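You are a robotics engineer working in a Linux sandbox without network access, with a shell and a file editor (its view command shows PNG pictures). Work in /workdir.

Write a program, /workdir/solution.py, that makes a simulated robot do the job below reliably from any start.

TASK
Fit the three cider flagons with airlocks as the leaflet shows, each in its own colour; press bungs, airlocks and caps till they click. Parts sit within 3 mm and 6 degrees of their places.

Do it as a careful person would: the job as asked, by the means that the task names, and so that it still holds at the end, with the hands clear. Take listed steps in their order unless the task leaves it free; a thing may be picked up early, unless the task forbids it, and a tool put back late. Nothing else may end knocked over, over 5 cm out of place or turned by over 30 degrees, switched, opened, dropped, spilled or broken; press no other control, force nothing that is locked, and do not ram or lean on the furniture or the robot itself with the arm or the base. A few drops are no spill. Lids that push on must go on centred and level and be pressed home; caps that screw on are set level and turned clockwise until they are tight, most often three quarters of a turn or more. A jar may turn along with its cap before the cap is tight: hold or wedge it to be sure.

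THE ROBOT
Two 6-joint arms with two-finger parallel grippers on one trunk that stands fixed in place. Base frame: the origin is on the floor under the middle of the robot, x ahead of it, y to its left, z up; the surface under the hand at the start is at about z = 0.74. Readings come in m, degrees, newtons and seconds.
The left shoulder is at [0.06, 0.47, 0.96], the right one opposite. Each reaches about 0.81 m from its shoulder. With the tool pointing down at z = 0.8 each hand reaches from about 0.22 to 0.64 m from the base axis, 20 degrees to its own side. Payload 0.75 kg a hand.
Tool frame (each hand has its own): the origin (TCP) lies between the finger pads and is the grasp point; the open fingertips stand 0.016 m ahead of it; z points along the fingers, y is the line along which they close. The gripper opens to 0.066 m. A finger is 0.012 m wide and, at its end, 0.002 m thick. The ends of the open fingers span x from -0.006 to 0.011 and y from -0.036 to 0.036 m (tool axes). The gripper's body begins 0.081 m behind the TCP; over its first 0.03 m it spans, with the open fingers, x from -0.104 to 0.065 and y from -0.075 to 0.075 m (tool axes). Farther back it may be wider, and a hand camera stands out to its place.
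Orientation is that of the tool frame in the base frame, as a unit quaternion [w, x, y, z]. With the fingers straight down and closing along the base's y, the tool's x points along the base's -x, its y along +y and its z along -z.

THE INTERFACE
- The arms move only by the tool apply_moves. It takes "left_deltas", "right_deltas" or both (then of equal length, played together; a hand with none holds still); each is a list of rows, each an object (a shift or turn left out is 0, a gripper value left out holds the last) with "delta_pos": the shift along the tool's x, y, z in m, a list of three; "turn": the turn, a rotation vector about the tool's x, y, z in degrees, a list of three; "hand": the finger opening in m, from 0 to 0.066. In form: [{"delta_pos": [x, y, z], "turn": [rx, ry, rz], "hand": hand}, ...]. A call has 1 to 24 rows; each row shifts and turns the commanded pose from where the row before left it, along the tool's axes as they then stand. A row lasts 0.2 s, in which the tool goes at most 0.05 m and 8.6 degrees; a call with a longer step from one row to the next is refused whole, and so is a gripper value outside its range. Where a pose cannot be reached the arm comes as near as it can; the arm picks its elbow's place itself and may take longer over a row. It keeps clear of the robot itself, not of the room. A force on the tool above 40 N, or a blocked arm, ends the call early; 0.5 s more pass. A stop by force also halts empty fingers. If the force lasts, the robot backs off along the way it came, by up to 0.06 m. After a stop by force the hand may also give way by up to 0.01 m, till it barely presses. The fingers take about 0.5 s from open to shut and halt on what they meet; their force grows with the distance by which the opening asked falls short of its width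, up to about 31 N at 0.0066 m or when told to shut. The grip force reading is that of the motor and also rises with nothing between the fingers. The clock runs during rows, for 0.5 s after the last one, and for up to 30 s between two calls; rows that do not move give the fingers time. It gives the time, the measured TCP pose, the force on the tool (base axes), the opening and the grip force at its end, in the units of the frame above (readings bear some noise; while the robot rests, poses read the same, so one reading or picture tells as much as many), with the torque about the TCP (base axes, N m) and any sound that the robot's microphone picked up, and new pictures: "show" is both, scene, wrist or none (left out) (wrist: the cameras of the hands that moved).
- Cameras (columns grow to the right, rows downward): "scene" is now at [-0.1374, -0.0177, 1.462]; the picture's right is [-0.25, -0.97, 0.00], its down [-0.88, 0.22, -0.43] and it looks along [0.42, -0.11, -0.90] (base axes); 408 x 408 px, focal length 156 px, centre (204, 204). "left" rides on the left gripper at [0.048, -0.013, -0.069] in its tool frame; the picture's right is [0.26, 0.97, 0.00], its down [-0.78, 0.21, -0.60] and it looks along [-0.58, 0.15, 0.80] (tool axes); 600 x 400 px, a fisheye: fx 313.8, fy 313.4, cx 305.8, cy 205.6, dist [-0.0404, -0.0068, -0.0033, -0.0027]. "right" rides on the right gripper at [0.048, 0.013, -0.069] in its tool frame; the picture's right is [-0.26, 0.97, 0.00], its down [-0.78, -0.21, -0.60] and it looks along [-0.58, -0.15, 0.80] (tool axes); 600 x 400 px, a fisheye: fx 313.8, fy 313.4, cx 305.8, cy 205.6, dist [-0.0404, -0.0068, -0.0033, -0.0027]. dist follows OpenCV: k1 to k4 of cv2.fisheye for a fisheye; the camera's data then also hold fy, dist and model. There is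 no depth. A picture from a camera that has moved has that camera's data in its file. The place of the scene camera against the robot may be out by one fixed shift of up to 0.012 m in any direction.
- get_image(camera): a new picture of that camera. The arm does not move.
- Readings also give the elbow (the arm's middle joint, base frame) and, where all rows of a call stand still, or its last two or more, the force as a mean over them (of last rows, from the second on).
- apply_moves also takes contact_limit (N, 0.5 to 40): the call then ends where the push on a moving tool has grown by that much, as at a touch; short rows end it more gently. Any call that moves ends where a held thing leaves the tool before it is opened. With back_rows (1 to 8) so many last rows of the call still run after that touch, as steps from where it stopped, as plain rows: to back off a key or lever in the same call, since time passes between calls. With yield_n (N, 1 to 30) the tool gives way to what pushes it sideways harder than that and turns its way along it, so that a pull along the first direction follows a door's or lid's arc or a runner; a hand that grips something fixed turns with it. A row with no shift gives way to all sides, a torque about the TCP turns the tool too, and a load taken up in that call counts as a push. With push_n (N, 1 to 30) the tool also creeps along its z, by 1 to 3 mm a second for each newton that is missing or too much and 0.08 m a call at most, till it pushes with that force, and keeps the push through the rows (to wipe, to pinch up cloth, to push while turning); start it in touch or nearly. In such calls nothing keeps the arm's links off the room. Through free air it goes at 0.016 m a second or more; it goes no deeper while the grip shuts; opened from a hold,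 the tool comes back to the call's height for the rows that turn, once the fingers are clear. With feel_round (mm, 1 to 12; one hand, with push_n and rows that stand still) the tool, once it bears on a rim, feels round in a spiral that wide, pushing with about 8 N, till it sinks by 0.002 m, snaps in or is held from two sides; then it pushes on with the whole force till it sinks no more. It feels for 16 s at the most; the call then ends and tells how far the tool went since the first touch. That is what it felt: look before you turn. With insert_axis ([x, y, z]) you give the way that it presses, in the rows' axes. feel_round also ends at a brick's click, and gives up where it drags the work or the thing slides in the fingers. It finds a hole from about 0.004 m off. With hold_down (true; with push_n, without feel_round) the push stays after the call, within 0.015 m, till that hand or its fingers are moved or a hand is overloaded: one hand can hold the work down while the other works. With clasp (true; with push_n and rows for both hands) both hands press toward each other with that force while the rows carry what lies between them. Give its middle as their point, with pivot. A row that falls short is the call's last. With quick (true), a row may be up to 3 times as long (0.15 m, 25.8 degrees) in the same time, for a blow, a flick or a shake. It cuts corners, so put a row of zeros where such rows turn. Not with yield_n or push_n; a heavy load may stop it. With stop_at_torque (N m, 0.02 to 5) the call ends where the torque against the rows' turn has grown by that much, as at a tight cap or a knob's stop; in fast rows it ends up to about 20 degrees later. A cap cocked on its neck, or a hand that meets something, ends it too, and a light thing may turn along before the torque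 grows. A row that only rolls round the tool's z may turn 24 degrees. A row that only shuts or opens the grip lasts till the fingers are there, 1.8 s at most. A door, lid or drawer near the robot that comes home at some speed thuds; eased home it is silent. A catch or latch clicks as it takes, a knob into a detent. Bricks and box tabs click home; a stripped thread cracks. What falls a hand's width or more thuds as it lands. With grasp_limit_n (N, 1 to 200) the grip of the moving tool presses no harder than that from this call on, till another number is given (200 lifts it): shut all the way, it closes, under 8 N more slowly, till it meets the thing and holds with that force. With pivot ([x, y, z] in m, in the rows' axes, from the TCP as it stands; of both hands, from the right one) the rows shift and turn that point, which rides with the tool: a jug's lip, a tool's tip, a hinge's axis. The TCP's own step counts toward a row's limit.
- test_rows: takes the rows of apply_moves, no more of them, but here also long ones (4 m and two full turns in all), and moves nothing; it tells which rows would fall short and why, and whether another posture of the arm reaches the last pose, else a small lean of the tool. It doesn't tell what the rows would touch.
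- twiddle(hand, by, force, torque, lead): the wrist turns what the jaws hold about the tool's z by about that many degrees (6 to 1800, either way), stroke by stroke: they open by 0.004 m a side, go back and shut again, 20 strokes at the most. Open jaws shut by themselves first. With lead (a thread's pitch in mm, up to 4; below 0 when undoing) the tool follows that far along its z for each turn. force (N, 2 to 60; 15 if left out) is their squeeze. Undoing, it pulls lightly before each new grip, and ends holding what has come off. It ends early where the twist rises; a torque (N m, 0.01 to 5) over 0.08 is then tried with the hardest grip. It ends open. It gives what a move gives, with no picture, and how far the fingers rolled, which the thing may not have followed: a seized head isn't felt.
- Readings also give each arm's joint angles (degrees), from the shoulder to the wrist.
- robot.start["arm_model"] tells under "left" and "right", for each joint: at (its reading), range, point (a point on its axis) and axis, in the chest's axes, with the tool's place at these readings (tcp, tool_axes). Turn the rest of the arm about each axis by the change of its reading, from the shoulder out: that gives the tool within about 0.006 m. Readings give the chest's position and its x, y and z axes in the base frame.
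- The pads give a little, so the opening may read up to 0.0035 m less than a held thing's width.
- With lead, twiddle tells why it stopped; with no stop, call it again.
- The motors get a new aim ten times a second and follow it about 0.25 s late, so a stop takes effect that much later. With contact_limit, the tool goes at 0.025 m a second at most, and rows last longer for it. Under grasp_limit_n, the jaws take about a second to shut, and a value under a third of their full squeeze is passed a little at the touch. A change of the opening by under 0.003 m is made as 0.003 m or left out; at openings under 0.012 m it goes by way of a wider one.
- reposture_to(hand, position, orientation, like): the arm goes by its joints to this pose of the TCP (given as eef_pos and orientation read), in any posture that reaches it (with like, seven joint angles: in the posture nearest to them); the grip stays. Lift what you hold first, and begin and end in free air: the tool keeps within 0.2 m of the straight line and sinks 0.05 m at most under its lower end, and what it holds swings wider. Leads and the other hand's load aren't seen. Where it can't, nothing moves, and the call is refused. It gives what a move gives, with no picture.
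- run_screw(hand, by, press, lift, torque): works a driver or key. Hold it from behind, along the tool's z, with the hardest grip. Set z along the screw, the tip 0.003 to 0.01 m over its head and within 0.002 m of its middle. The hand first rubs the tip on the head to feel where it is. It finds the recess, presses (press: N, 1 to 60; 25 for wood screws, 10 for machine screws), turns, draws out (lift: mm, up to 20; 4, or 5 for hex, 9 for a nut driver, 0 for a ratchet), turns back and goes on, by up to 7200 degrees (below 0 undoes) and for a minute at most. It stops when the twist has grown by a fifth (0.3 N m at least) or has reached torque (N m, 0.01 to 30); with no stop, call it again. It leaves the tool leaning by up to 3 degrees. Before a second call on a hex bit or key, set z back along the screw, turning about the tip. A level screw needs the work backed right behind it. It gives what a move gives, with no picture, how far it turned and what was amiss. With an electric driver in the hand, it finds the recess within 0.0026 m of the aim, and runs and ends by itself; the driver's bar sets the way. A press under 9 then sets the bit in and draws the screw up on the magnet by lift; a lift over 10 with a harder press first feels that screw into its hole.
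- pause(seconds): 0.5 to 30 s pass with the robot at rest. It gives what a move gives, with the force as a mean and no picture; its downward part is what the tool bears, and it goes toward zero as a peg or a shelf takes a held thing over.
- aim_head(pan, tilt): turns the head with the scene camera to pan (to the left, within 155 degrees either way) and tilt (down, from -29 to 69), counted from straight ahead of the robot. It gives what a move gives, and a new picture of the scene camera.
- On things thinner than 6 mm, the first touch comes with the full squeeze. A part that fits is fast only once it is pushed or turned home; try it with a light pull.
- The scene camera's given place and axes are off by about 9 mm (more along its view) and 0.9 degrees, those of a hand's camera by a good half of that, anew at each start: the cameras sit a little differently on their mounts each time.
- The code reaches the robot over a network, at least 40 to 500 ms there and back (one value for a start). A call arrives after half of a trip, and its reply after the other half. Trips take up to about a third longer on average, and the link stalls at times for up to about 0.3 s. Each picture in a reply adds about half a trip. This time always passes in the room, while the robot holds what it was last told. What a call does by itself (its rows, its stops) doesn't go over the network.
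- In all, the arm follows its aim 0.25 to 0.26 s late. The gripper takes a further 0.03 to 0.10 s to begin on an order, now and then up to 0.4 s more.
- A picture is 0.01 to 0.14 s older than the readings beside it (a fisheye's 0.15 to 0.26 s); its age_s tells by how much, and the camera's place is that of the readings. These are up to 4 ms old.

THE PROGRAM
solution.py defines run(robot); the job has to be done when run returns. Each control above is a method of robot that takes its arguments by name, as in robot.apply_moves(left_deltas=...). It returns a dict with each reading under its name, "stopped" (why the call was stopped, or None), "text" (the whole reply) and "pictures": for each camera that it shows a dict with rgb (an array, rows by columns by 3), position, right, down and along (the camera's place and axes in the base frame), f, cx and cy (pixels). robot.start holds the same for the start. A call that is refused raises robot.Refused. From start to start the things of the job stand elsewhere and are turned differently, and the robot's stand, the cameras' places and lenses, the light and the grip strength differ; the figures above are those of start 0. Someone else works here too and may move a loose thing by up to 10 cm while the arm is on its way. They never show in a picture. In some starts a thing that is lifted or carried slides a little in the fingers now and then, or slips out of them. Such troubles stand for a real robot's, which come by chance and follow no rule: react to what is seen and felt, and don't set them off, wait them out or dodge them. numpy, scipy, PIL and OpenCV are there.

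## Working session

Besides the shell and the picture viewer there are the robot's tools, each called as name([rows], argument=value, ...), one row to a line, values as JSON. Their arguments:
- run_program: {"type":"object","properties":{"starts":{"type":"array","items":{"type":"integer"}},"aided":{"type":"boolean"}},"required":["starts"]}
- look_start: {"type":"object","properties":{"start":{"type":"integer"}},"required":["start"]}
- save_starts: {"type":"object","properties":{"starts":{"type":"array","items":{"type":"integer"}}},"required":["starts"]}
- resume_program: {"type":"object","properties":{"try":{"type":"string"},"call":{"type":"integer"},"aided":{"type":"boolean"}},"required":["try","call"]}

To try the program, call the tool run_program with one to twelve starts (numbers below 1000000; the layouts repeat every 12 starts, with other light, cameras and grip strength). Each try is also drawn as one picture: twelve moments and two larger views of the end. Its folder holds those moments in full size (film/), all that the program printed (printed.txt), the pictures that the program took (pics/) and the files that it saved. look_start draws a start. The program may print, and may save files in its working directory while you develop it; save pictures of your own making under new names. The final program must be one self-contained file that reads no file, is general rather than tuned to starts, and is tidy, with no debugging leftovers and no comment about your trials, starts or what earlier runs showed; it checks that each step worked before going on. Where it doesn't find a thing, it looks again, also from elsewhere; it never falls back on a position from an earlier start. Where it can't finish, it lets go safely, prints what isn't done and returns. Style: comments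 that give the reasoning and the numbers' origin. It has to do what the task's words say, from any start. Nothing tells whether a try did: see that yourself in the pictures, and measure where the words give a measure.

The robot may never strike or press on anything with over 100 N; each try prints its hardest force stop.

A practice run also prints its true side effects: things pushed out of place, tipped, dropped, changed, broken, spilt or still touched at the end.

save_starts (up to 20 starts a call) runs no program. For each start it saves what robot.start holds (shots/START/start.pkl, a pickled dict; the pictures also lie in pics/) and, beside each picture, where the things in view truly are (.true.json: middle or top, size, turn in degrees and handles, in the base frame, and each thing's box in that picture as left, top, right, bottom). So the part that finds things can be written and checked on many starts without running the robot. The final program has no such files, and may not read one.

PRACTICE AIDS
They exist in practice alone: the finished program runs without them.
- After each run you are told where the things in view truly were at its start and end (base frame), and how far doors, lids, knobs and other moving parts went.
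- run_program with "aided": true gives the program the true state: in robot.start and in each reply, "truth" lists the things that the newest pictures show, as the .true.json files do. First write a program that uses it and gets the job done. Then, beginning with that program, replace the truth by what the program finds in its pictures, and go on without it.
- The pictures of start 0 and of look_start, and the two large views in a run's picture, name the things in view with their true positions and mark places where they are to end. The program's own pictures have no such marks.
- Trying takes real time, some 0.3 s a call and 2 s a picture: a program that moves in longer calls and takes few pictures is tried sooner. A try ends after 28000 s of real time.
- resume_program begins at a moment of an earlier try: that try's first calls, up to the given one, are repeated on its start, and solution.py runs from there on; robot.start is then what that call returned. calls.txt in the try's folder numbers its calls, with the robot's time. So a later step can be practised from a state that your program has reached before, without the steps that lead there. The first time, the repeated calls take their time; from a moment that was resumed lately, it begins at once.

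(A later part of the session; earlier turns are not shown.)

run_program(starts=[0,8], aided=true)

```text
start 0: the program ran to its end; ended at 1505 s after 955 calls; force stops 0; side effects: none; picture: runs/021_start0/film.png
truly, at the start (base frame, m): red neck ring middle [0.33, -0.066, 0.746], turned 128.0 degrees; float bell middle [0.3, -0.524, 0.761], turned 119.0 degrees; green neck ring middle [0.528, 0.039, 0.746], turned -149.0 degrees; float bell middle [0.256, -0.506, 0.761], turned -14.0 degrees; purple neck ring middle [0.263, -0.424, 0.746], turned -10.0 degrees; float bell middle [0.516, -0.701, 0.761], turned 3.0 degrees; red bung middle [0.499, -0.054, 0.753], turned -123.0 degrees; red airlock middle [0.528, -0.306, 0.757], turned -53.0 degrees; red dust cap middle [0.292, -0.618, 0.751], turned -7.0 degrees; green bung middle [0.569, -0.221, 0.753], turned 10.0 degrees; green airlock middle [0.514, -0.599, 0.757], turned -160.0 degrees; green dust cap middle [0.592, -0.408, 0.751], turned -29.0 degrees; purple bung middle [0.34, 0.169, 0.753], turned 45.0 degrees; purple airlock middle [0.46, -0.725, 0.757], turned -94.0 degrees; purple dust cap middle [0.298, -0.172, 0.751], turned -130.0 degrees; flagon carrier middle [0.4, -0.3, 0.81], turned -90.0 degrees
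truly, at the end (base frame, m): red neck ring middle [0.399, -0.189, 0.858], turned 46.0 degrees; float bell middle [0.4, -0.3, 0.932], turned 30.0 degrees; green neck ring middle [0.4, -0.299, 0.858], turned -171.0 degrees; float bell middle [0.4, -0.41, 0.932], turned -112.0 degrees; purple neck ring middle [0.399, -0.411, 0.858], turned -85.0 degrees; red airlock middle [0.4, -0.19, 0.909], turned -165.0 degrees; red dust cap middle [0.4, -0.19, 0.948], turned -67.0 degrees; green bung middle [0.4, -0.3, 0.879], turned 13.0 degrees; green airlock middle [0.4, -0.3, 0.909], turned -172.0 degrees; green dust cap middle [0.4, -0.3, 0.948], turned -46.0 degrees; purple bung middle [0.4, -0.41, 0.879], turned -52.0 degrees; purple airlock middle [0.4, -0.41, 0.909], turned -64.0 degrees; purple dust cap middle [0.4, -0.41, 0.948], turned -55.0 degrees; airlock stand middle [0.395, -0.62, 0.753], turned -90.0 degrees

start 8: the program ran to its end; ended at 1595 s after 1008 calls; force stops 0; side effects: none; picture: runs/021_start8/film.png
truly, at the start (base frame, m): red neck ring middle [0.427, 0.127, 0.746], turned 119.0 degrees; float bell middle [0.68, -0.583, 0.761], turned -75.0 degrees; green neck ring middle [0.325, -0.011, 0.746], turned -5.0 degrees; float bell middle [0.606, -0.547, 0.761], turned 20.0 degrees; purple neck ring middle [0.453, 0.026, 0.746], turned 159.0 degrees; float bell middle [0.567, -0.501, 0.761], turned -37.0 degrees; red bung middle [0.42, 0.263, 0.753], turned 153.0 degrees; red airlock middle [0.536, -0.745, 0.757], turned -76.0 degrees; red dust cap middle [0.59, -0.405, 0.751], turned -48.0 degrees; green bung middle [0.349, -0.136, 0.753], turned 27.0 degrees; green airlock middle [0.514, -0.458, 0.757], turned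 47.0 degrees; green dust cap middle [0.331, -0.486, 0.751], turned -172.0 degrees; purple bung middle [0.573, -0.248, 0.753], turned 99.0 degrees; purple airlock middle [0.294, -0.251, 0.757], turned -109.0 degrees; purple dust cap middle [0.365, -0.729, 0.751], turned 62.0 degrees; flagon carrier middle [0.45, -0.25, 0.81], turned -90.0 degrees
truly, at the end (base frame, m): red neck ring middle [0.451, -0.141, 0.858], turned 96.0 degrees; float bell middle [0.451, -0.14, 0.932], turned -31.0 degrees; green neck ring middle [0.449, -0.249, 0.858], turned -36.0 degrees; float bell middle [0.449, -0.361, 0.932], turned 43.0 degrees; purple neck ring middle [0.448, -0.36, 0.858], turned 120.0 degrees; float bell middle [0.451, -0.25, 0.932], turned 0.0 degrees; red bung middle [0.45, -0.14, 0.879], turned -149.0 degrees; red dust cap middle [0.45, -0.14, 0.948], turned -21.0 degrees; green bung middle [0.45, -0.25, 0.879], turned 45.0 degrees; green airlock middle [0.45, -0.25, 0.909], turned 80.0 degrees; green dust cap middle [0.45, -0.25, 0.948], turned -7.0 degrees; purple bung middle [0.45, -0.36, 0.879], turned -14.0 degrees; purple airlock middle [0.45, -0.36, 0.909], turned -167.0 degrees; purple dust cap middle [0.45, -0.36, 0.948], turned -156.0 degrees; airlock stand middle [0.445, -0.57, 0.753], turned -90.0 degrees
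```

```bash
cd /workdir; ls runs | tail; wc -l src/*.py; cat runs/021_start0/log.txt | head -300
```

```text
013_start0
014_start0
015_start0
016_start0
017_start0
018_start0
019_start0
020_start0
021_start0
021_start8
   75 src/00_head.py
  189 src/10_arm.py
   92 src/20_shapes.py
  203 src/30_view.py
  246 src/40_find.py
  409 src/50_plan.py
  540 src/60_job.py
 1754 total
44 row [ 398.5 -303.2  880. ] -0.30384305509314613 ['purple', 'green', 'red'] [(array([ 392., -622.]), 0), (array([ 760.5, -342. ]), 0)] [array([-0.9,  0.2, -0.2,  2.2,  2.1, -1.3]), array([-0.4, -0.2, -0.3, -0. , -1.7, -1.3])] [array([ 44.1,   7. , -66.5]), array([ 51. ,  -9.6, -69.6])]
44 prepare ring clock 73.8
44 take green ring [529.1  36.7 746. ] clock 73.8
44 arrive right lean 30 roll 0 cost 2.5 q [49 67 41 -5 40  6] clock 73.8
48      v18 see_loose green ring q 0.61 n 120 moved [-1.2  0.2  2.6] 1.3° est-true [-0.2 -2.1  2.6] ttilt 0
49        go z 783.7 miss [-1.6 -2.2 -4.9] F [-7.2 -7.5  3.1]
50      v19 see_loose green ring q 0.58 n 135 moved [ 0.4 -0.   3.3] 0.3° est-true [ 0.2 -2.2  3.3] ttilt 0
50      v19 see_loose green ring q 0.58 n 135 moved [-0.1 -0.1  0.1] 0.2° est-true [ 0.2 -2.2  3.4] ttilt 0
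51        go z 774.8 miss [-1.8 -1.6 -3. ] F [-14.7 -18.1   3.2]
52        go z 774.8 miss [-0.2 -0.5 -0.8] F [-7.8 -9.5 -0.6]
53        go z 765.2 miss [-0.4 -1.7 -1. ] F [-11.6 -10.8   3.2]
54        go z 765.2 miss [ 0.1  1.1 -1.8] F [-16.  -19.8   4.7]
55        go z 765.2 miss [-0.6  0.1 -3.3] F [17.3 21.2 -7. ]
56        go z 765.2 miss [-0.5 -0.  -3. ] F [ 6.5  8.  -5.4]
57        go z 765.2 miss [-0.4 -0.  -2.6] F [ 5.2  7.9 -5.7]
58        grip 53.2 17.5
60      v20 see_held green ring q 0.54 n 114 moved [-0.2 -0.2  1.1] 1.7° est-true [-0.2 -2.   4.5] ttilt 0
60      v20 see_held green ring q 0.54 n 115 moved [-0.2 -0.2  1.1] 1.6° est-true [-0.2 -2.1  4.5] ttilt 0
60 insert 1 clock 127.2
60 arrive right lean 29 roll -1 cost 2.6 q [ 43  10 122 -42  45 100] clock 127.2
62      v21 see_held green ring q 0.54 n 115 moved [-0.1  0.1 -0.2] 0.2° est-true [ 0.2 -1.8  5. ] ttilt 2
62      v21 see_held green ring q 0.56 n 116 moved [ 0.2 -0.2 -1.8] 3.3° est-true [ 0.5 -2.1  3.3] ttilt 2
62      v21 see_row brown flagon q 0.67 n 250 moved [-0.3  2.   5.6] 0.9° est-true [-1.8 -1.2  5.6] ttilt 0
63        go z 917.7 miss [-0.2 -0.8 -1.6] F [2.2 1.5 4.3]
64        go z 910.7 miss [-1.1 -0.2 -0.9] F [0.5 2.4 5.8]
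65        go z 910.7 miss [0.8 0.8 0.4] F [-6.7 -8.  -0.8]
66        go z 910.7 miss [-2.2 -1.3  0.4] F [ 8.3  8.3 -1. ]
67        go z 910.7 miss [-0.5 -0.8  1.4] F [-6.9 -6.1  0.3]
68        go z 910.7 miss [-0.2  1.3  0.6] F [-5.4 -6.2  0.9]
69      v22 see_held green ring q 0.45 n 95 moved [-0.4  0.3  1.2] 1.8° est-true [-0.1 -2.5  3.4] ttilt 1
69      v22 see_held green ring q 0.41 n 82 moved [ 5.5 -3.4 -0.3] 1.2° est-true [ 5.9 -6.3  1.9] ttilt 1
69      v22 see_row brown flagon q 0.65 n 132 moved [-0.8  1.2  0.8] 0.9° est-true [-2.5 -0.1  6.4] ttilt 0
70        go z 907.6 miss [-0.7  0.1  0.2] F [-6.3 -5.1 -0.5]
71        go z 903.6 miss [-1.1  0.6 -0.4] F [1.5 2.2 7.4]
72        go z 899.6 miss [-0.8  0.7  1. ] F [-1.   1.6  8.9]
73        go z 894.6 miss [ 0.6 -0.6  0.3] F [2.5 1.5 5.5]
74        go z 881.6 miss [ 1.9 -1.5  2.5] F [ 6.1 -0.6  6.3]
75      v23 see_held green ring q 0.63 n 119 moved [ 0.4 -0.1  0.9] 11.3° est-true [-0.5 -2.   3.6] ttilt 11
75      v23 see_row brown flagon q 0.56 n 168 moved [-0.5  0.4 -0.5] 0.4° est-true [-3.1  0.3  5.9] ttilt 0
78 press_home green ring clock 151.6
79      v24 see_row brown flagon q 0.63 n 237 moved [-3.7  2.8  6.9] 0.3° est-true [-6.8  3.2  6.9] ttilt 0
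79      v24 see_fitted green ring q 0.51 n 36 moved [ 5.7 -3.6 -1.1] 1.8° est-true [-2.1 -0.5  5.9] ttilt 0
79      v24 see_fitted green ring q 0.66 n 43 moved [  6.9  -5.  -12.3] 2.0° est-true [-1. -2.  4.] ttilt 0
79 PRINT fitting the green ring: the green ring sits wrongly
79 take green ring [ 400. -302.  862.] clock 152.4
79 arrive right lean 12 roll 0 cost 0.1 q [ 34  11 115 -17  49  81] clock 152.4
82      v25 see_loose green ring q 0.66 n 99 moved [-0.2 -1.  -0.8] 4.3° est-true [-1.1 -3.   3.2] ttilt 0
83        go z 896.8 miss [-0.9 -1.9 -0.3] F [1.9 1.4 4.5]
84      v26 see_loose green ring q 0.76 n 96 moved [0.6 0.1 0.5] 7.4° est-true [-0.5 -2.9  3.7] ttilt 0
85        go z 887.9 miss [ 0.5 -0.9 -0.8] F [-7.4 -4.2 -0.2]
86        go z 887.9 miss [-0.4  0.4  2.5] F [ 3.8  1.5 -5.4]
87        go z 887.9 miss [-0.8  0.3 -0.3] F [1.  1.6 4.3]
88        go z 878.4 miss [ 0.7  0.3 -0.1] F [2.9 0.3 4.7]
89        grip 54.6 17.9
91      v27 see_held green ring q 0.62 n 141 moved [-0.1  0.1  0.6] 3.8° est-true [-0.  -2.7  4.8] ttilt 1
91 insert 1 clock 169.2
91 arrive right lean 6 roll -0 cost 0.4 q [ 29   9 116  -2  46   0] clock 169.2
93      v28 see_held green ring q 0.61 n 138 moved [ 0.   0.  -0.1] 0.2° est-true [ 0.1 -1.5  4.3] ttilt 3
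93      v28 see_row brown flagon q 0.44 n 172 moved [ 0.2 -1.3  3.9] 1.6° est-true [-6.5  1.8  3.9] ttilt 0
94        go z 917.3 miss [-1.5  1.3 -0.7] F [0.8 1.5 5. ]
95        go z 910.3 miss [-1.5 -0.3 -0.3] F [1.7 0.7 4.7]
96        go z 910.3 miss [-0.   0.4 -0.9] F [-9.3 -5.  -1.3]
97      v29 see_held green ring q 0.58 n 130 moved [ 0.   0.  -0.2] 0.1° est-true [-0.  -1.8  4.1] ttilt 4
97      v29 see_held green ring q 0.54 n 121 moved [ 0.  -0.  -1.2] 1.8° est-true [-0.  -1.8  3.1] ttilt 4
97      v29 see_row brown flagon q 0.36 n 141 moved [-0.1  0.3  0.1] 0.3° est-true [-6.6  2.1  4.1] ttilt 0
98        go z 907.6 miss [-0.1  1.4 -0. ] F [10.8  5.6 -1.1]
99        go z 907.6 miss [-0.4 -0.  -0.1] F [ 0.7  1.3 -1.8]
100        go z 903.6 miss [0.1 0.4 2.1] F [1.3 0.4 8.2]
101        go z 899.6 miss [1.6 1.3 3.8] F [ 2.2  1.6 10.7]
102      v30 see_held green ring q 0.61 n 141 moved [-0.9 -0.8  2. ] 5.0° est-true [ 0.2 -2.3  4.6] ttilt 3
102      v30 see_row brown flagon q 0.37 n 141 moved [0.2 0.  0.1] 0.4° est-true [-6.5  2.2  4.2] ttilt 0
102 PRINT fitting the green ring: the green ring did not go in
103 insert 1 clock 185.9
103 arrive right lean 2 roll 3 cost 1.6 q [ 28  12 113   1  51   3] clock 185.9
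105      v31 see_held green ring q 0.62 n 142 moved [0.3 0.3 0.6] 0.1° est-true [ 0.2 -1.9  4.9] ttilt 2
105      v31 see_row brown flagon q 0.50 n 256 moved [5.1 1.5 0.6] 2.8° est-true [-1.4  3.7  0.6] ttilt 0
106        go z 911.5 miss [-2.4 -0.3 -1.9] F [ 1.9 -0.2  4.7]
107        go z 904.4 miss [-0.2  0.1  0.2] F [2.6 0.8 3.7]
108      v32 see_held green ring q 0.59 n 133 moved [ 0.2 -0.1 -1.5] 1.3° est-true [ 0.4 -1.7  3.2] ttilt 3
108      v32 see_held green ring q 0.58 n 133 moved [ 0.1 -0.1 -1.4] 1.3° est-true [ 0.4 -1.7  3.2] ttilt 3
108      v32 see_row brown flagon q 0.45 n 220 moved [-0.3  0.4 -0.4] 0.3° est-true [-1.7  4.1  0.3] ttilt 0
109        go z 902.6 miss [-3.   0.3  1.1] F [10.3  5.8 -1.3]
110        go z 902.6 miss [-0.8  0.   0.2] F [-10.1  -4.4   0.8]
111        go z 902.6 miss [-1.2 -0.1  0.2] F [-9.4 -4.2 -0.1]
112        go z 902.6 miss [-0.4 -0.8 -0.1] F [-7.3 -4.2  0.2]
113        go z 902.6 miss [-0.3  0.4  0.3] F [2.5 1.8 0.4]
114        go z 898.6 miss [1.1 0.7 2.1] F [-0.2  2.1 11.8]
115        go z 894.7 miss [1.3 1.1 5.7] F [ 1.   2.2 16.1]
116      v33 see_held green ring q 0.60 n 139 moved [-0.7 -0.1  2.8] 2.6° est-true [ 0.3 -1.6  4.3] ttilt 6
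116      v33 see_held green ring q 0.59 n 134 moved [-0.6 -0.2  1.6] 2.8° est-true [ 0.4 -1.7  3.1] ttilt 6
116      v33 see_row brown flagon q 0.42 n 180 moved [-0.5 -0.7  0.2] 0.8° est-true [-2.2  3.4  0.5] ttilt 0
116 PRINT fitting the green ring: the green ring did not go in
117 insert 1 clock 203.0
117 arrive right lean 3 roll 5 cost 3.6 q [ 26  12 113   4  50   0] clock 203.0
119      v34 see_held green ring q 0.62 n 144 moved [ 0.  -0.1  0.6] 0.7° est-true [ 0.3 -2.   4.7] ttilt 3
119      v34 see_row brown flagon q 0.52 n 248 moved [ 2.  -2.2  1.7] 1.4° est-true [-0.2  1.3  1.7] ttilt 0
120        go z 910.5 miss [-1.7  1.3 -1.6] F [2.9 0.5 4.3]
121        go z 903.5 miss [-0.9  1.4 -1.6] F [1.3 1.2 5.6]
122        go z 903.5 miss [-1.3 -0.5 -0.1] F [10.6  5.1 -0.7]
123        go z 903.5 miss [-0.2 -0.8 -0.7] F [-9.8 -3.  -0.8]
124      v35 see_held green ring q 0.60 n 141 moved [ 0.   0.1 -1.1] 0.7° est-true [ 0.2 -2.3  3. ] ttilt 2
124      v35 see_row brown flagon q 0.47 n 221 moved [-0.4 -0.6 -0.3] 0.9° est-true [-0.6  0.7  1.4] ttilt 0
125        go z 901.3 miss [-0.4 -0.2  0.7] F [10.6  4.5 -1. ]
126        go z 901.3 miss [-0.3 -0.  -0.7] F [2.9 1.2 6.2]
127        go z 901.3 miss [1.  0.2 0.7] F [-6.1 -3.3 -3.1]
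128        go z 901.3 miss [-0.8  0.6  0.1] F [4.6 0.8 7.2]
129        go z 901.3 miss [0.9 0.3 1.7] F [-4.8 -1.8 -3.9]
130        go z 897.3 miss [0.9 0.4 2.8] F [4.6 0.2 9.8]
131      v36 see_held green ring q 0.58 n 135 moved [-0.1 -0.1  1.3] 1.6° est-true [ 0.2 -2.2  4.2] ttilt 1
131      v36 see_held green ring q 0.61 n 142 moved [-0.1 -0.1  1.4] 1.7° est-true [ 0.1 -2.2  4.4] ttilt 1
131      v36 see_row brown flagon q 0.46 n 210 moved [-0.4  0.1  1. ] 0.4° est-true [-1.   0.8  2.4] ttilt 0
131 PRINT fitting the green ring: the green ring did not go in
132 insert 1 clock 220.4
132 arrive right lean 1 roll 7 cost 5.2 q [ 25  14 111   6  53  -2] clock 220.4
134      v37 see_held green ring q 0.59 n 138 moved [ 0.   0.  -0.1] 0.2° est-true [ 0.7 -2.2  4.5] ttilt 2
134      v37 see_held green ring q 0.58 n 136 moved [-0.   0.  -0.1] 0.3° est-true [ 0.7 -2.2  4.5] ttilt 2
134      v37 see_row brown flagon q 0.54 n 292 moved [ 1.  -1.1  1.3] 1.6° est-true [-0.  -0.3  1.3] ttilt 0
135        go z 909.7 miss [-1.1  0.3 -0.7] F [2.4 2.  5.1]
136        go z 902.7 miss [-0.7 -0.2 -1.1] F [2.4 1.7 4.3]
137        go z 902.7 miss [0.8 0.  1. ] F [-6.7 -1.8 -4. ]
138        go z 902.7 miss [0.7 0.4 0.7] F [5.2 1.5 3.2]
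139      v38 see_held green ring q 0.59 n 137 moved [ 0.1  0.  -1.3] 1.5° est-true [-0.2 -2.2  3.5] ttilt 3
139      v38 see_held green ring q 0.59 n 137 moved [ 0.1  0.  -1.3] 1.5° est-true [-0.2 -2.2  3.5] ttilt 3
139      v38 see_row brown flagon q 0.48 n 231 moved [ 0.2 -0.6  0.9] 0.5° est-true [ 0.2 -0.9  2.2] ttilt 0
140        go z 902.1 miss [-0.   0.8 -0.3] F [10.6  5.2 -1.1]
141        go z 902.1 miss [-0.4 -1.  -0.6] F [ 4.6  2.2 -4.7]
142        go z 902.1 miss [0.5 1.  1.3] F [ 6.3  2.1 -2.6]
143        go z 902.1 miss [-0.8 -0.6 -0.4] F [-5.2 -2.3  0.7]
144        go z 902.1 miss [0.7 1.1 0.6] F [-0.8 -1.4 -1.2]
145        go z 898.1 miss [-0.8 -0.1 -0.1] F [2.1 1.4 3.9]
146        go z 894.1 miss [-0.9 -0.3 -1.2] F [2.5 1.3 4.3]
147        go z 889.1 miss [-0.8  0.2 -1.8] F [ 0.9 -0.1  5.8]
148        go z 876.1 miss [ 0.2  0.2 -1. ] F [ 2.2 -1.7  9.4]
149      v39 see_held green ring q 0.74 n 120 moved [-0.  -0.1  0.2] 0.4° est-true [ 0.9 -1.4  3.5] ttilt 2
149      v39 see_row brown flagon q 0.52 n 226 moved [ 0.1 -0.9  2.8] 0.5° est-true [ 0.3 -1.8  5. ] ttilt 0
152 press_home green ring clock 244.2
153      v40 see_row brown flagon q 0.56 n 379 moved [-0.8 -0.7  7.6] 1.2° est-true [-0.5 -2.5  7.6] ttilt 0
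153      v40 see_fitted green ring q 0.84 n 125 moved [ 0.5  1.5 -3.9] 1.0° est-true [ 0.9 -1.6  3.7] ttilt 0
153 take purple ring [ 260.3 -427.3  746. ] clock 245.0
153 arrive right lean 10 roll 0 cost 1.7 q [   7   13  148   13   25 -149] clock 245.0
156      v41 see_loose purple ring q 0.83 n 193 moved [0.9 1.8 2. ] 2.2° est-true [-1.8 -1.5  2. ] ttilt 0
157        go z 784.4 miss [ 1.3  0.4 -0.4] F [2.1 1.  5.6]
158      v42 see_loose purple ring q 0.03 n 6 moved [2.5 6.7 2.9] 0.2° est-true [ -6.3 -64.8   2.9] ttilt 0
158      v42 see_loose purple ring q 0.69 n 70 moved [-0.4  0.6 -0.6] 0.5° est-true [-5.6  5.6 -3.3] ttilt 0
158 PRINT fitting the purple ring: the purple ring has been moved
159 take purple ring [ 264.4 -348.4  746. ] clock 257.7
159 arrive right lean 10 roll 0 cost 1.1 q [  27   16  141   11   29 -149] clock 257.7
162      v43 see_loose purple ring q 0.81 n 187 moved [ 3.5 -6.   2. ] 2.1° est-true [-2.1 -0.4  2. ] ttilt 0
163        go z 784.4 miss [ 0.4  1.2 -0.1] F [3.  1.  4.7]
164      v44 see_loose purple ring q 0.61 n 143 moved [-0.1 -0.3  2.4] 1.6° est-true [-2.2 -0.8  2.4] ttilt 0
165        go z 774.9 miss [0.3 0.2 0.3] F [3.  0.2 4.8]
166        go z 765.1 miss [-1.   1.5 -0.5] F [2.4 1.1 4.2]
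167        go z 765.1 miss [-0.7  1.4 -0.4] F [-1.7 -0.1 -6. ]
168        go z 765.1 miss [-0.1  1.3 -0.2] F [-2.2  0.6 -6.9]
169        go z 765.1 miss [-0.6  0.3  0.2] F [-5.  -1.8 -1.3]
170        grip 54.9 18.1
172      v45 see_held purple ring q 0.62 n 140 moved [0.3 0.  1.8] 3.1° est-true [-1.8 -0.8  4.3] ttilt 1
172 insert 0 clock 274.0
172 arrive right lean 7 roll 1 cost 0.4 q [ 10   4 124   1  44 -14] clock 274.0
174      v46 see_held purple ring q 0.61 n 139 moved [-0.1  0.   0. ] 0.3° est-true [ 0.5 -2.2  4.4] ttilt 3
174      v46 see_row brown flagon q 0.66 n 258 moved [ 1.   2.2 -0.9] 1.9° est-true [ 0.4 -0.3 -0.9] ttilt 0
175        go z 912.1 miss [-1.9 -2.6 -0.7] F [ 2.2 -0.1  3.9]
176        go z 905.1 miss [-1.7 -0.7 -0.2] F [ 1.6 -0.7  5.6]
177        go z 905.1 miss [-1.1 -0.6 -0.6] F [-3.6 -0.7  0.9]
178        go z 905.1 miss [-0.6 -0.1 -0.2] F [-1.9  0.3 -3.3]
179      v47 see_held purple ring q 0.63 n 144 moved [-0.1 -0.   0.5] 0.5° est-true [ 0.  -2.6  4.5] ttilt 4
179      v47 see_row brown flagon q 0.51 n 162 moved [ 0.4  0.  -0.6] 0.6° est-true [ 0.7 -0.3 -1.5] ttilt 0
180        go z 901.0 miss [-2.1 -1.2 -0.5] F [5.2 1.1 5.2]
181        go z 901.0 miss [-2.  -1.  -0.7] F [-7.5 -3.6 -0.1]
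182        go z 901.0 miss [-1.1 -0.3 -0.7] F [-9.6 -3.4 -0.8]
183        go z 901.0 miss [-1.  -0.3 -0.5] F [-8.1 -2.9 -2.8]
184        go z 901.0 miss [-0.5 -0.2  0.1] F [-3.1 -0.5 -2.4]
185        go z 897.0 miss [-0.3 -0.2 -1. ] F [ 2.2 -2.9  5.5]
186        go z 893.0 miss [ 0.4 -0.8 -1.1] F [1.5 1.3 5.4]
187        go z 888.0 miss [-0.1 -0.4 -0.4] F [ 0.7 -0.2  5.5]
188        go z 875.0 miss [ 0.8 -0.8  2.2] F [-0.7 -4.3 10.2]
189      v48 see_held purple ring q 0.64 n 97 moved [-0.2 -0.2 -0.2] 1.6° est-true [-0.  -2.7  3.3] ttilt 2
189      v48 see_row brown flagon q 0.46 n 142 moved [-0.5 -1.2  0.3] 0.4° est-true [ 0.2 -1.5 -1.3] ttilt 0
192 press_home purple ring clock 301.8
193      v49 see_row brown flagon q 0.64 n 350 moved [-1.8 -1.6  9. ] 1.7° est-true [-1.5 -3.1  9. ] ttilt 0
193      v49 see_fitted purple ring q 0.82 n 106 moved [ 2.5  2.6 -4.7] 0.6° est-true [-0.2 -3.1  4.3] ttilt 0
193 PRINT fitting the purple ring: the purple ring sits wrongly
193 take purple ring [ 400.8 -411.1  862.3] clock 302.6
193 arrive right lean 10 roll -1 cost 0.0 q [ 16   4 124 -13  44  54] clock 302.6
196      v50 see_loose purple ring q 0.70 n 112 moved [-0.4 -0.1 -0.5] 0.8° est-true [-0.6 -3.2  3.8] ttilt 0
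197        go z 897.6 miss [1.3 0.3 0.1] F [1.5 0.6 4.9]
198      v51 see_loose purple ring q 0.71 n 114 moved [ 0.2 -0.2 -0.4] 0.3° est-true [-0.4 -3.4  3.5] ttilt 0
199        go z 887.7 miss [-0.3  0.7 -0.4] F [1.1 1.5 4.9]
200        go z 878.2 miss [ 0.1  0.5 -0.7] F [2.3 0.8 4.7]
201        grip 54.9 17.8
203      v52 see_held purple ring q 0.61 n 140 moved [-0.1  0.1  1.1] 2.3° est-true [-0.4 -3.1  5.5] ttilt 0
203 insert 0 clock 317.6
203 arrive right lean 8 roll 0 cost 0.5 q [  9   4 124   4  44 -32] clock 317.6
205      v53 see_held purple ring q 0.63 n 145 moved [-0.1  0.   0.1] 0.2° est-true [ 0.1 -2.5  5.2] ttilt 3
205      v53 see_row brown flagon q 0.59 n 130 moved [2. 0. 5.] 1.6° est-true [ 0.5 -3.1  5. ] ttilt 0
206        go z 917.6 miss [-0.3 -0.1 -0.8] F [1.2 0.  4.7]
207        go z 910.6 miss [-0.9  0.  -0.3] F [ 2.  -0.7  4.9]
208      v54 see_held purple ring q 0.64 n 146 moved [ 0.   0.  -0.1] 0.1° est-true [ 0.3 -1.8  5.2] ttilt 3
208      v54 see_row brown flagon q 0.64 n 138 moved [-1.9  0.4  1.6] 0.8° est-true [-1.5 -2.6  6.6] ttilt 0
209        go z 909.3 miss [-0.9  0.3  0.8] F [ 9.5  0.9 -1.7]
210        go z 909.3 miss [-0.  -0.2  0.6] F [-7.9 -1.5 -0.4]
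211        go z 905.3 miss [-0.3 -0.2 -0.5] F [0.4 1.1 5.4]
212        go z 901.3 miss [-0.3 -0.2 -0.6] F [ 2.8 -0.7  4.1]
213        go z 896.3 miss [-0.7 -0.  -0.8] F [3.2 0.3 3.6]
214        go z 883.3 miss [-0.1 -0.2 -1.1] F [2.2 1.2 5.4]
215      v55 see_held purple ring q 0.64 n 104 moved [ 0.2  0.  -0.9] 1.9° est-true [ 0.  -2.3  3.4] ttilt 3
215      v55 see_row brown flagon q 0.62 n 184 moved [-0.5 -0.2 -0.1] 0.5° est-true [-2.  -2.8  6.5] ttilt 0
218 press_home purple ring clock 337.8
219      v56 see_row brown flagon q 0.66 n 262 moved [ 0.2 -0.8 10.1] 1.3° est-true [-1.8 -3.7 10.1] ttilt 0
219      v56 see_fitted purple ring q 0.77 n 114 moved [ 0.7  0.4 -5.1] 0.4° est-true [-0.2 -2.8  5. ] ttilt 0
219 take red ring [329.3 -67.1 746. ] clock 338.6
219 arrive right lean 10 roll 0 cost 0.1 q [ 54  40  90  10  45 -74] clock 338.6
222      v57 see_loose red ring q 0.81 n 187 moved [-0.6  1.6  2.1] 2.5° est-true [-1.3  0.4  2.1] ttilt 0
223        go z 784.5 miss [-1.6  0.3 -2.9] F [1.3 2.7 4.4]
224      v58 see_loose red ring q 0.61 n 144 moved [ 0.1 -0.7  3.5] 2.6° est-true [-1.2 -0.2  3.5] ttilt 0
225        go z 776.1 miss [-1.  -1.  -1.6] F [-6.7 -8.1  2.6]
226        go z 776.1 miss [ 0.7  0.2 -0.6] F [-1.9 -1.7 -5.7]
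227        go z 766.2 miss [-2.1  1.8 -2.3] F [-4.  -6.1  3. ]
228        go z 766.2 miss [-1.5 -0.7 -2.3] F [ 3.6  5.8 -7.6]
229        go z 766.2 miss [-1.   0.3 -0.8] F [ 3.   5.  -5.4]
230        go z 766.2 miss [ 1.1 -0.   0.1] F [ 4.5  7.  -4.5]
231        grip 54.6 18.2
233      v59 see_held red ring q 0.65 n 147 moved [ 0.2 -0.3  1.2] 3.4° est-true [-1.4 -0.5  4. ] ttilt 0
233 insert 2 clock 359.3
233 arrive right lean 7 roll 1 cost 0.2 q [ 40  19 101  -2  51   3] clock 359.3
235      v60 see_held red ring q 0.59 n 134 moved [ 0.1  0.1 -1.5] 2.0° est-true [ 0.3 -0.6  2.4] ttilt 3
235      v60 see_held red ring q 0.59 n 133 moved [ 0.2  0.1 -1.5] 1.9° est-true [ 0.3 -0.6  2.3] ttilt 3
235      v60 see_row brown flagon q 0.65 n 207 moved [-1.3  2.4  5.5] 1.6° est-true [-0.3 -1.2  5.5] ttilt 0
236        go z 921.1 miss [-1.   1.9 -1.3] F [1.5 2.5 4.5]
237        go z 914.1 miss [ 0.1  0.3 -2.9] F [-2.3 -0.8  1.4]
238        go z 914.1 miss [-0.2  0.1  0.3] F [-0.7 -1.4 -7. ]
239      v61 see_held red ring q 0.59 n 134 moved [-0.2 -0.3  2.1] 0.4° est-true [ 0.5 -1.5  5.3] ttilt 2
239      v61 see_held red ring q 0.60 n 136 moved [-0.3 -0.2  2.2] 0.3° est-true [ 0.5 -1.5  5.4] ttilt 2
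239      v61 see_row brown flagon q 0.60 n 199 moved [ 0.5 -0.4  0.5] 0.5° est-true [ 0.2 -1.7  5.9] ttilt 0
240        go z 909.4 miss [-1.2  0.9  1.1] F [-0.2  1.9  3.9]
241        go z 909.4 miss [-0.2 -0.3  0.1] F [1.8 1.9 5. ]
242        go z 905.4 miss [-0.7 -0.2  0.5] F [1.6 1.9 4.2]
243        go z 901.4 miss [-0.5 -0.3  0.5] F [1.6 2.4 5.2]
244        go z 896.4 miss [0.2 0.3 0. ] F [2.5 2.  3.7]
245        go z 883.4 miss [ 0.1  0.8 -0.1] F [2.1 1.9 5. ]
246      v62 see_held red ring q 0.63 n 100 moved [ 0.2  0.1 -1.7] 0.5° est-true [-0.2 -1.2  3.4] ttilt 3
246      v62 see_row brown flagon q 0.55 n 205 moved [-0.7 -0.4 -0.3] 0.3° est-true [-0.5 -2.1  5.6] ttilt 0
249 press_home red ring clock 382.6
250      v63 see_row brown flagon q 0.58 n 257 moved [-1.3 -0.6  3.8] 1.2° est-true [-1.7 -2.7  3.8] ttilt 0
250      v63 see_fitted red ring q 0.71 n 105 moved [1.3 2.  0.3] 1.1° est-true [ 0.5 -1.3  4.1] ttilt 0
250 prepare bung clock 383.4
250 take green bung [ 569.7 -223.4  753. ] clock 383.4
250 arrive right lean 10 roll 0 cost 0.0 q [27 49 70 -1 49 -3] clock 383.4
253      v64 see_loose green bung q 0.98 n 129 moved [ 0.  -0.4  2.3] 0.3° est-true [ 0.7 -2.8  2.3] ttilt 0
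254        go z 795.7 miss [-2.   0.1 -1. ] F [3.2 2.4 4.4]
255      v65 see_loose green bung q 0.94 n 136 moved [0.  0.4 2.6] 0.9° est-true [ 0.7 -2.5  2.6] ttilt 0
256        go z 786.1 miss [ 0.1 -0.2 -0.3] F [-11.8  -6.    3.3]
257        go z 776.3 miss [-0.4  0.7 -1.1] F [-12.6  -8.1   2.8]
258        go z 776.3 miss [1.7 1.  1.3] F [ 0.  -1.1 -4.9]
259        go z 776.3 miss [-3.4 -2.  -3.6] F [ 9.9  5.5 -1.1]
260        go z 776.3 miss [-2.2  0.5 -1.2] F [-7.  -5.3 -2. ]
261        go z 776.3 miss [-0.7 -0.8 -0.8] F [-3.6 -2.  -1.6]
262        grip 31.1 15.7
264      v66 see_held green bung q 0.59 n 58 moved [ 3.6  1.9 -3.8] 3.3° est-true [ 3.6 -0.8 -1.5] ttilt 0
264      v66 see_held green bung q 0.60 n 59 moved [ 3.8  1.9 -4. ] 3.6° est-true [ 3.8 -0.8 -1.7] ttilt 0
264 insert 1 clock 406.5
264 arrive right lean 7 roll 1 cost 0.1 q [ 27   6 114  -1  51  -3] clock 406.5
266      v67 see_held green bung q 0.66 n 64 moved [ 1.   0.2 -1.1] 1.1° est-true [ 4.9  1.  -2.1] ttilt 3
266      v67 see_row brown flagon q 0.56 n 532 moved [-1.   1.3  5.6] 0.4° est-true [-0.8 -1.5  5.6] ttilt 0
267        go z 936.6 miss [ 1.3 -0.5  0.8] F [2.3 0.2 4.9]
268        go z 929.5 miss [1.  1.  0.2] F [-0.1  0.8  4.6]
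269        go z 929.5 miss [ 1.2 -0.2 -0.4] F [ 7.   4.4 -0.9]
270        go z 929.5 miss [ 0.2 -0.4 -0.5] F [ 7.4  2.7 -2.5]
271      v68 see_held green bung q 0.93 n 111 moved [-4.7 -2.1  6. ] 5.4° est-true [ 0.6 -1.8  4.1] ttilt 5
271      v68 see_row brown flagon q 0.56 n 438 moved [ 0.2  1.3 -0.6] 0.7° est-true [-0.6 -0.2  5. ] ttilt 0
272        go z 923.1 miss [ 1.1 -0.7  0.6] F [ 9.5  6.2 -1. ]
273        go z 923.1 miss [0.1 0.5 0.5] F [11.3  5.4 -0.3]
274      v69 see_held green bung q 0.87 n 104 moved [ 0.   0.  -0.1] 0.5° est-true [ 0.6 -1.6  4.3] ttilt 0
274      v69 see_row brown flagon q 0.54 n 399 moved [ 0.4 -0.1  0.3] 0.1° est-true [-0.2 -0.3  5.3] ttilt 0
275        go z 920.4 miss [-0.6  0.1  2.1] F [-9.5 -3.3 -2.3]
276        go z 920.4 miss [1.4 0.8 2.3] F [-9.3 -3.8 -2. ]
277        go z 920.4 miss [-0.3 -0.6 -0.6] F [0.2 0.1 0.6]
278        go z 920.4 miss [-1.  -0.   0.9] F [-7.9 -4.2 -2.8]
279        go z 920.4 miss [-0.7 -0.3 -0.6] F [2.4 2.5 4.8]
280        go z 916.4 miss [-0.4  0.2  0.9] F [2.3 0.1 4.8]
281        go z 912.4 miss [0.4 0.  1.8] F [1.2 0.1 6.9]
282        go z 908.4 miss [ 1.4 -0.5  4.7] F [-0.3 -1.7 13.1]
283      v70 see_held green bung q 0.87 n 104 moved [-0.4 -0.2  0.3] 1.0° est-true [ 0.9 -2.2  3.1] ttilt 0
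283      v70 see_row brown flagon q 0.52 n 342 moved [ 0.2 -0.2 -0.7] 0.1° est-true [-0.  -0.5  4.6] ttilt 0
283 PRINT fitting the green bung: the green bung did not go in
284 insert 1 clock 431.6
284 arrive right lean 11 roll -0 cost 0.0 q [ 28   4 118  -2  44  -1] clock 431.6
286      v71 see_held green bung q 0.87 n 103 moved [ 0.3  0.2 -0.3] 1.2° est-true [ 0.2 -2.   4.3] ttilt 1
286      v71 see_row brown flagon q 0.59 n 563 moved [-1.  -0.2  5.8] 1.5° est-true [-1.  -0.7  5.8] ttilt 0
287        go z 930.9 miss [-1.9  0.2  0. ] F [0.  1.6 5.6]
288        go z 923.9 miss [-0.8  0.3  0.2] F [1.9 2.5 5.2]
289      v72 see_held green bung q 0.90 n 105 moved [ 0.   0.  -0.1] 0.5° est-true [ 0.6 -1.1  3.7] ttilt 2
289      v72 see_row brown flagon q 0.57 n 434 moved [ 0.1  0.4 -0.6] 0.2° est-true [-1.  -0.3  5.2] ttilt 0
290        go z 920.4 miss [0.5 0.8 0. ] F [-8.8 -5.5 -2.7]
291        go z 920.4 miss [-0.5  0.5 -0.8] F [5.9 4.7 0.1]
292        go z 920.4 miss [0.7 0.5 2. ] F [-0.2  0.1 -7.5]
293        go z 920.4 miss [1.1 0.6 1.5] F [5.9 3.7 1.7]
294        go z 920.4 miss [0.3 0.5 0.7] F [7.3 3.5 2. ]
295        go z 916.4 miss [0.3 0.3 0.9] F [ 1.3 -0.1  4.3]
296        go z 912.4 miss [0.8 0.3 1.9] F [1.7 1.3 6.7]
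```

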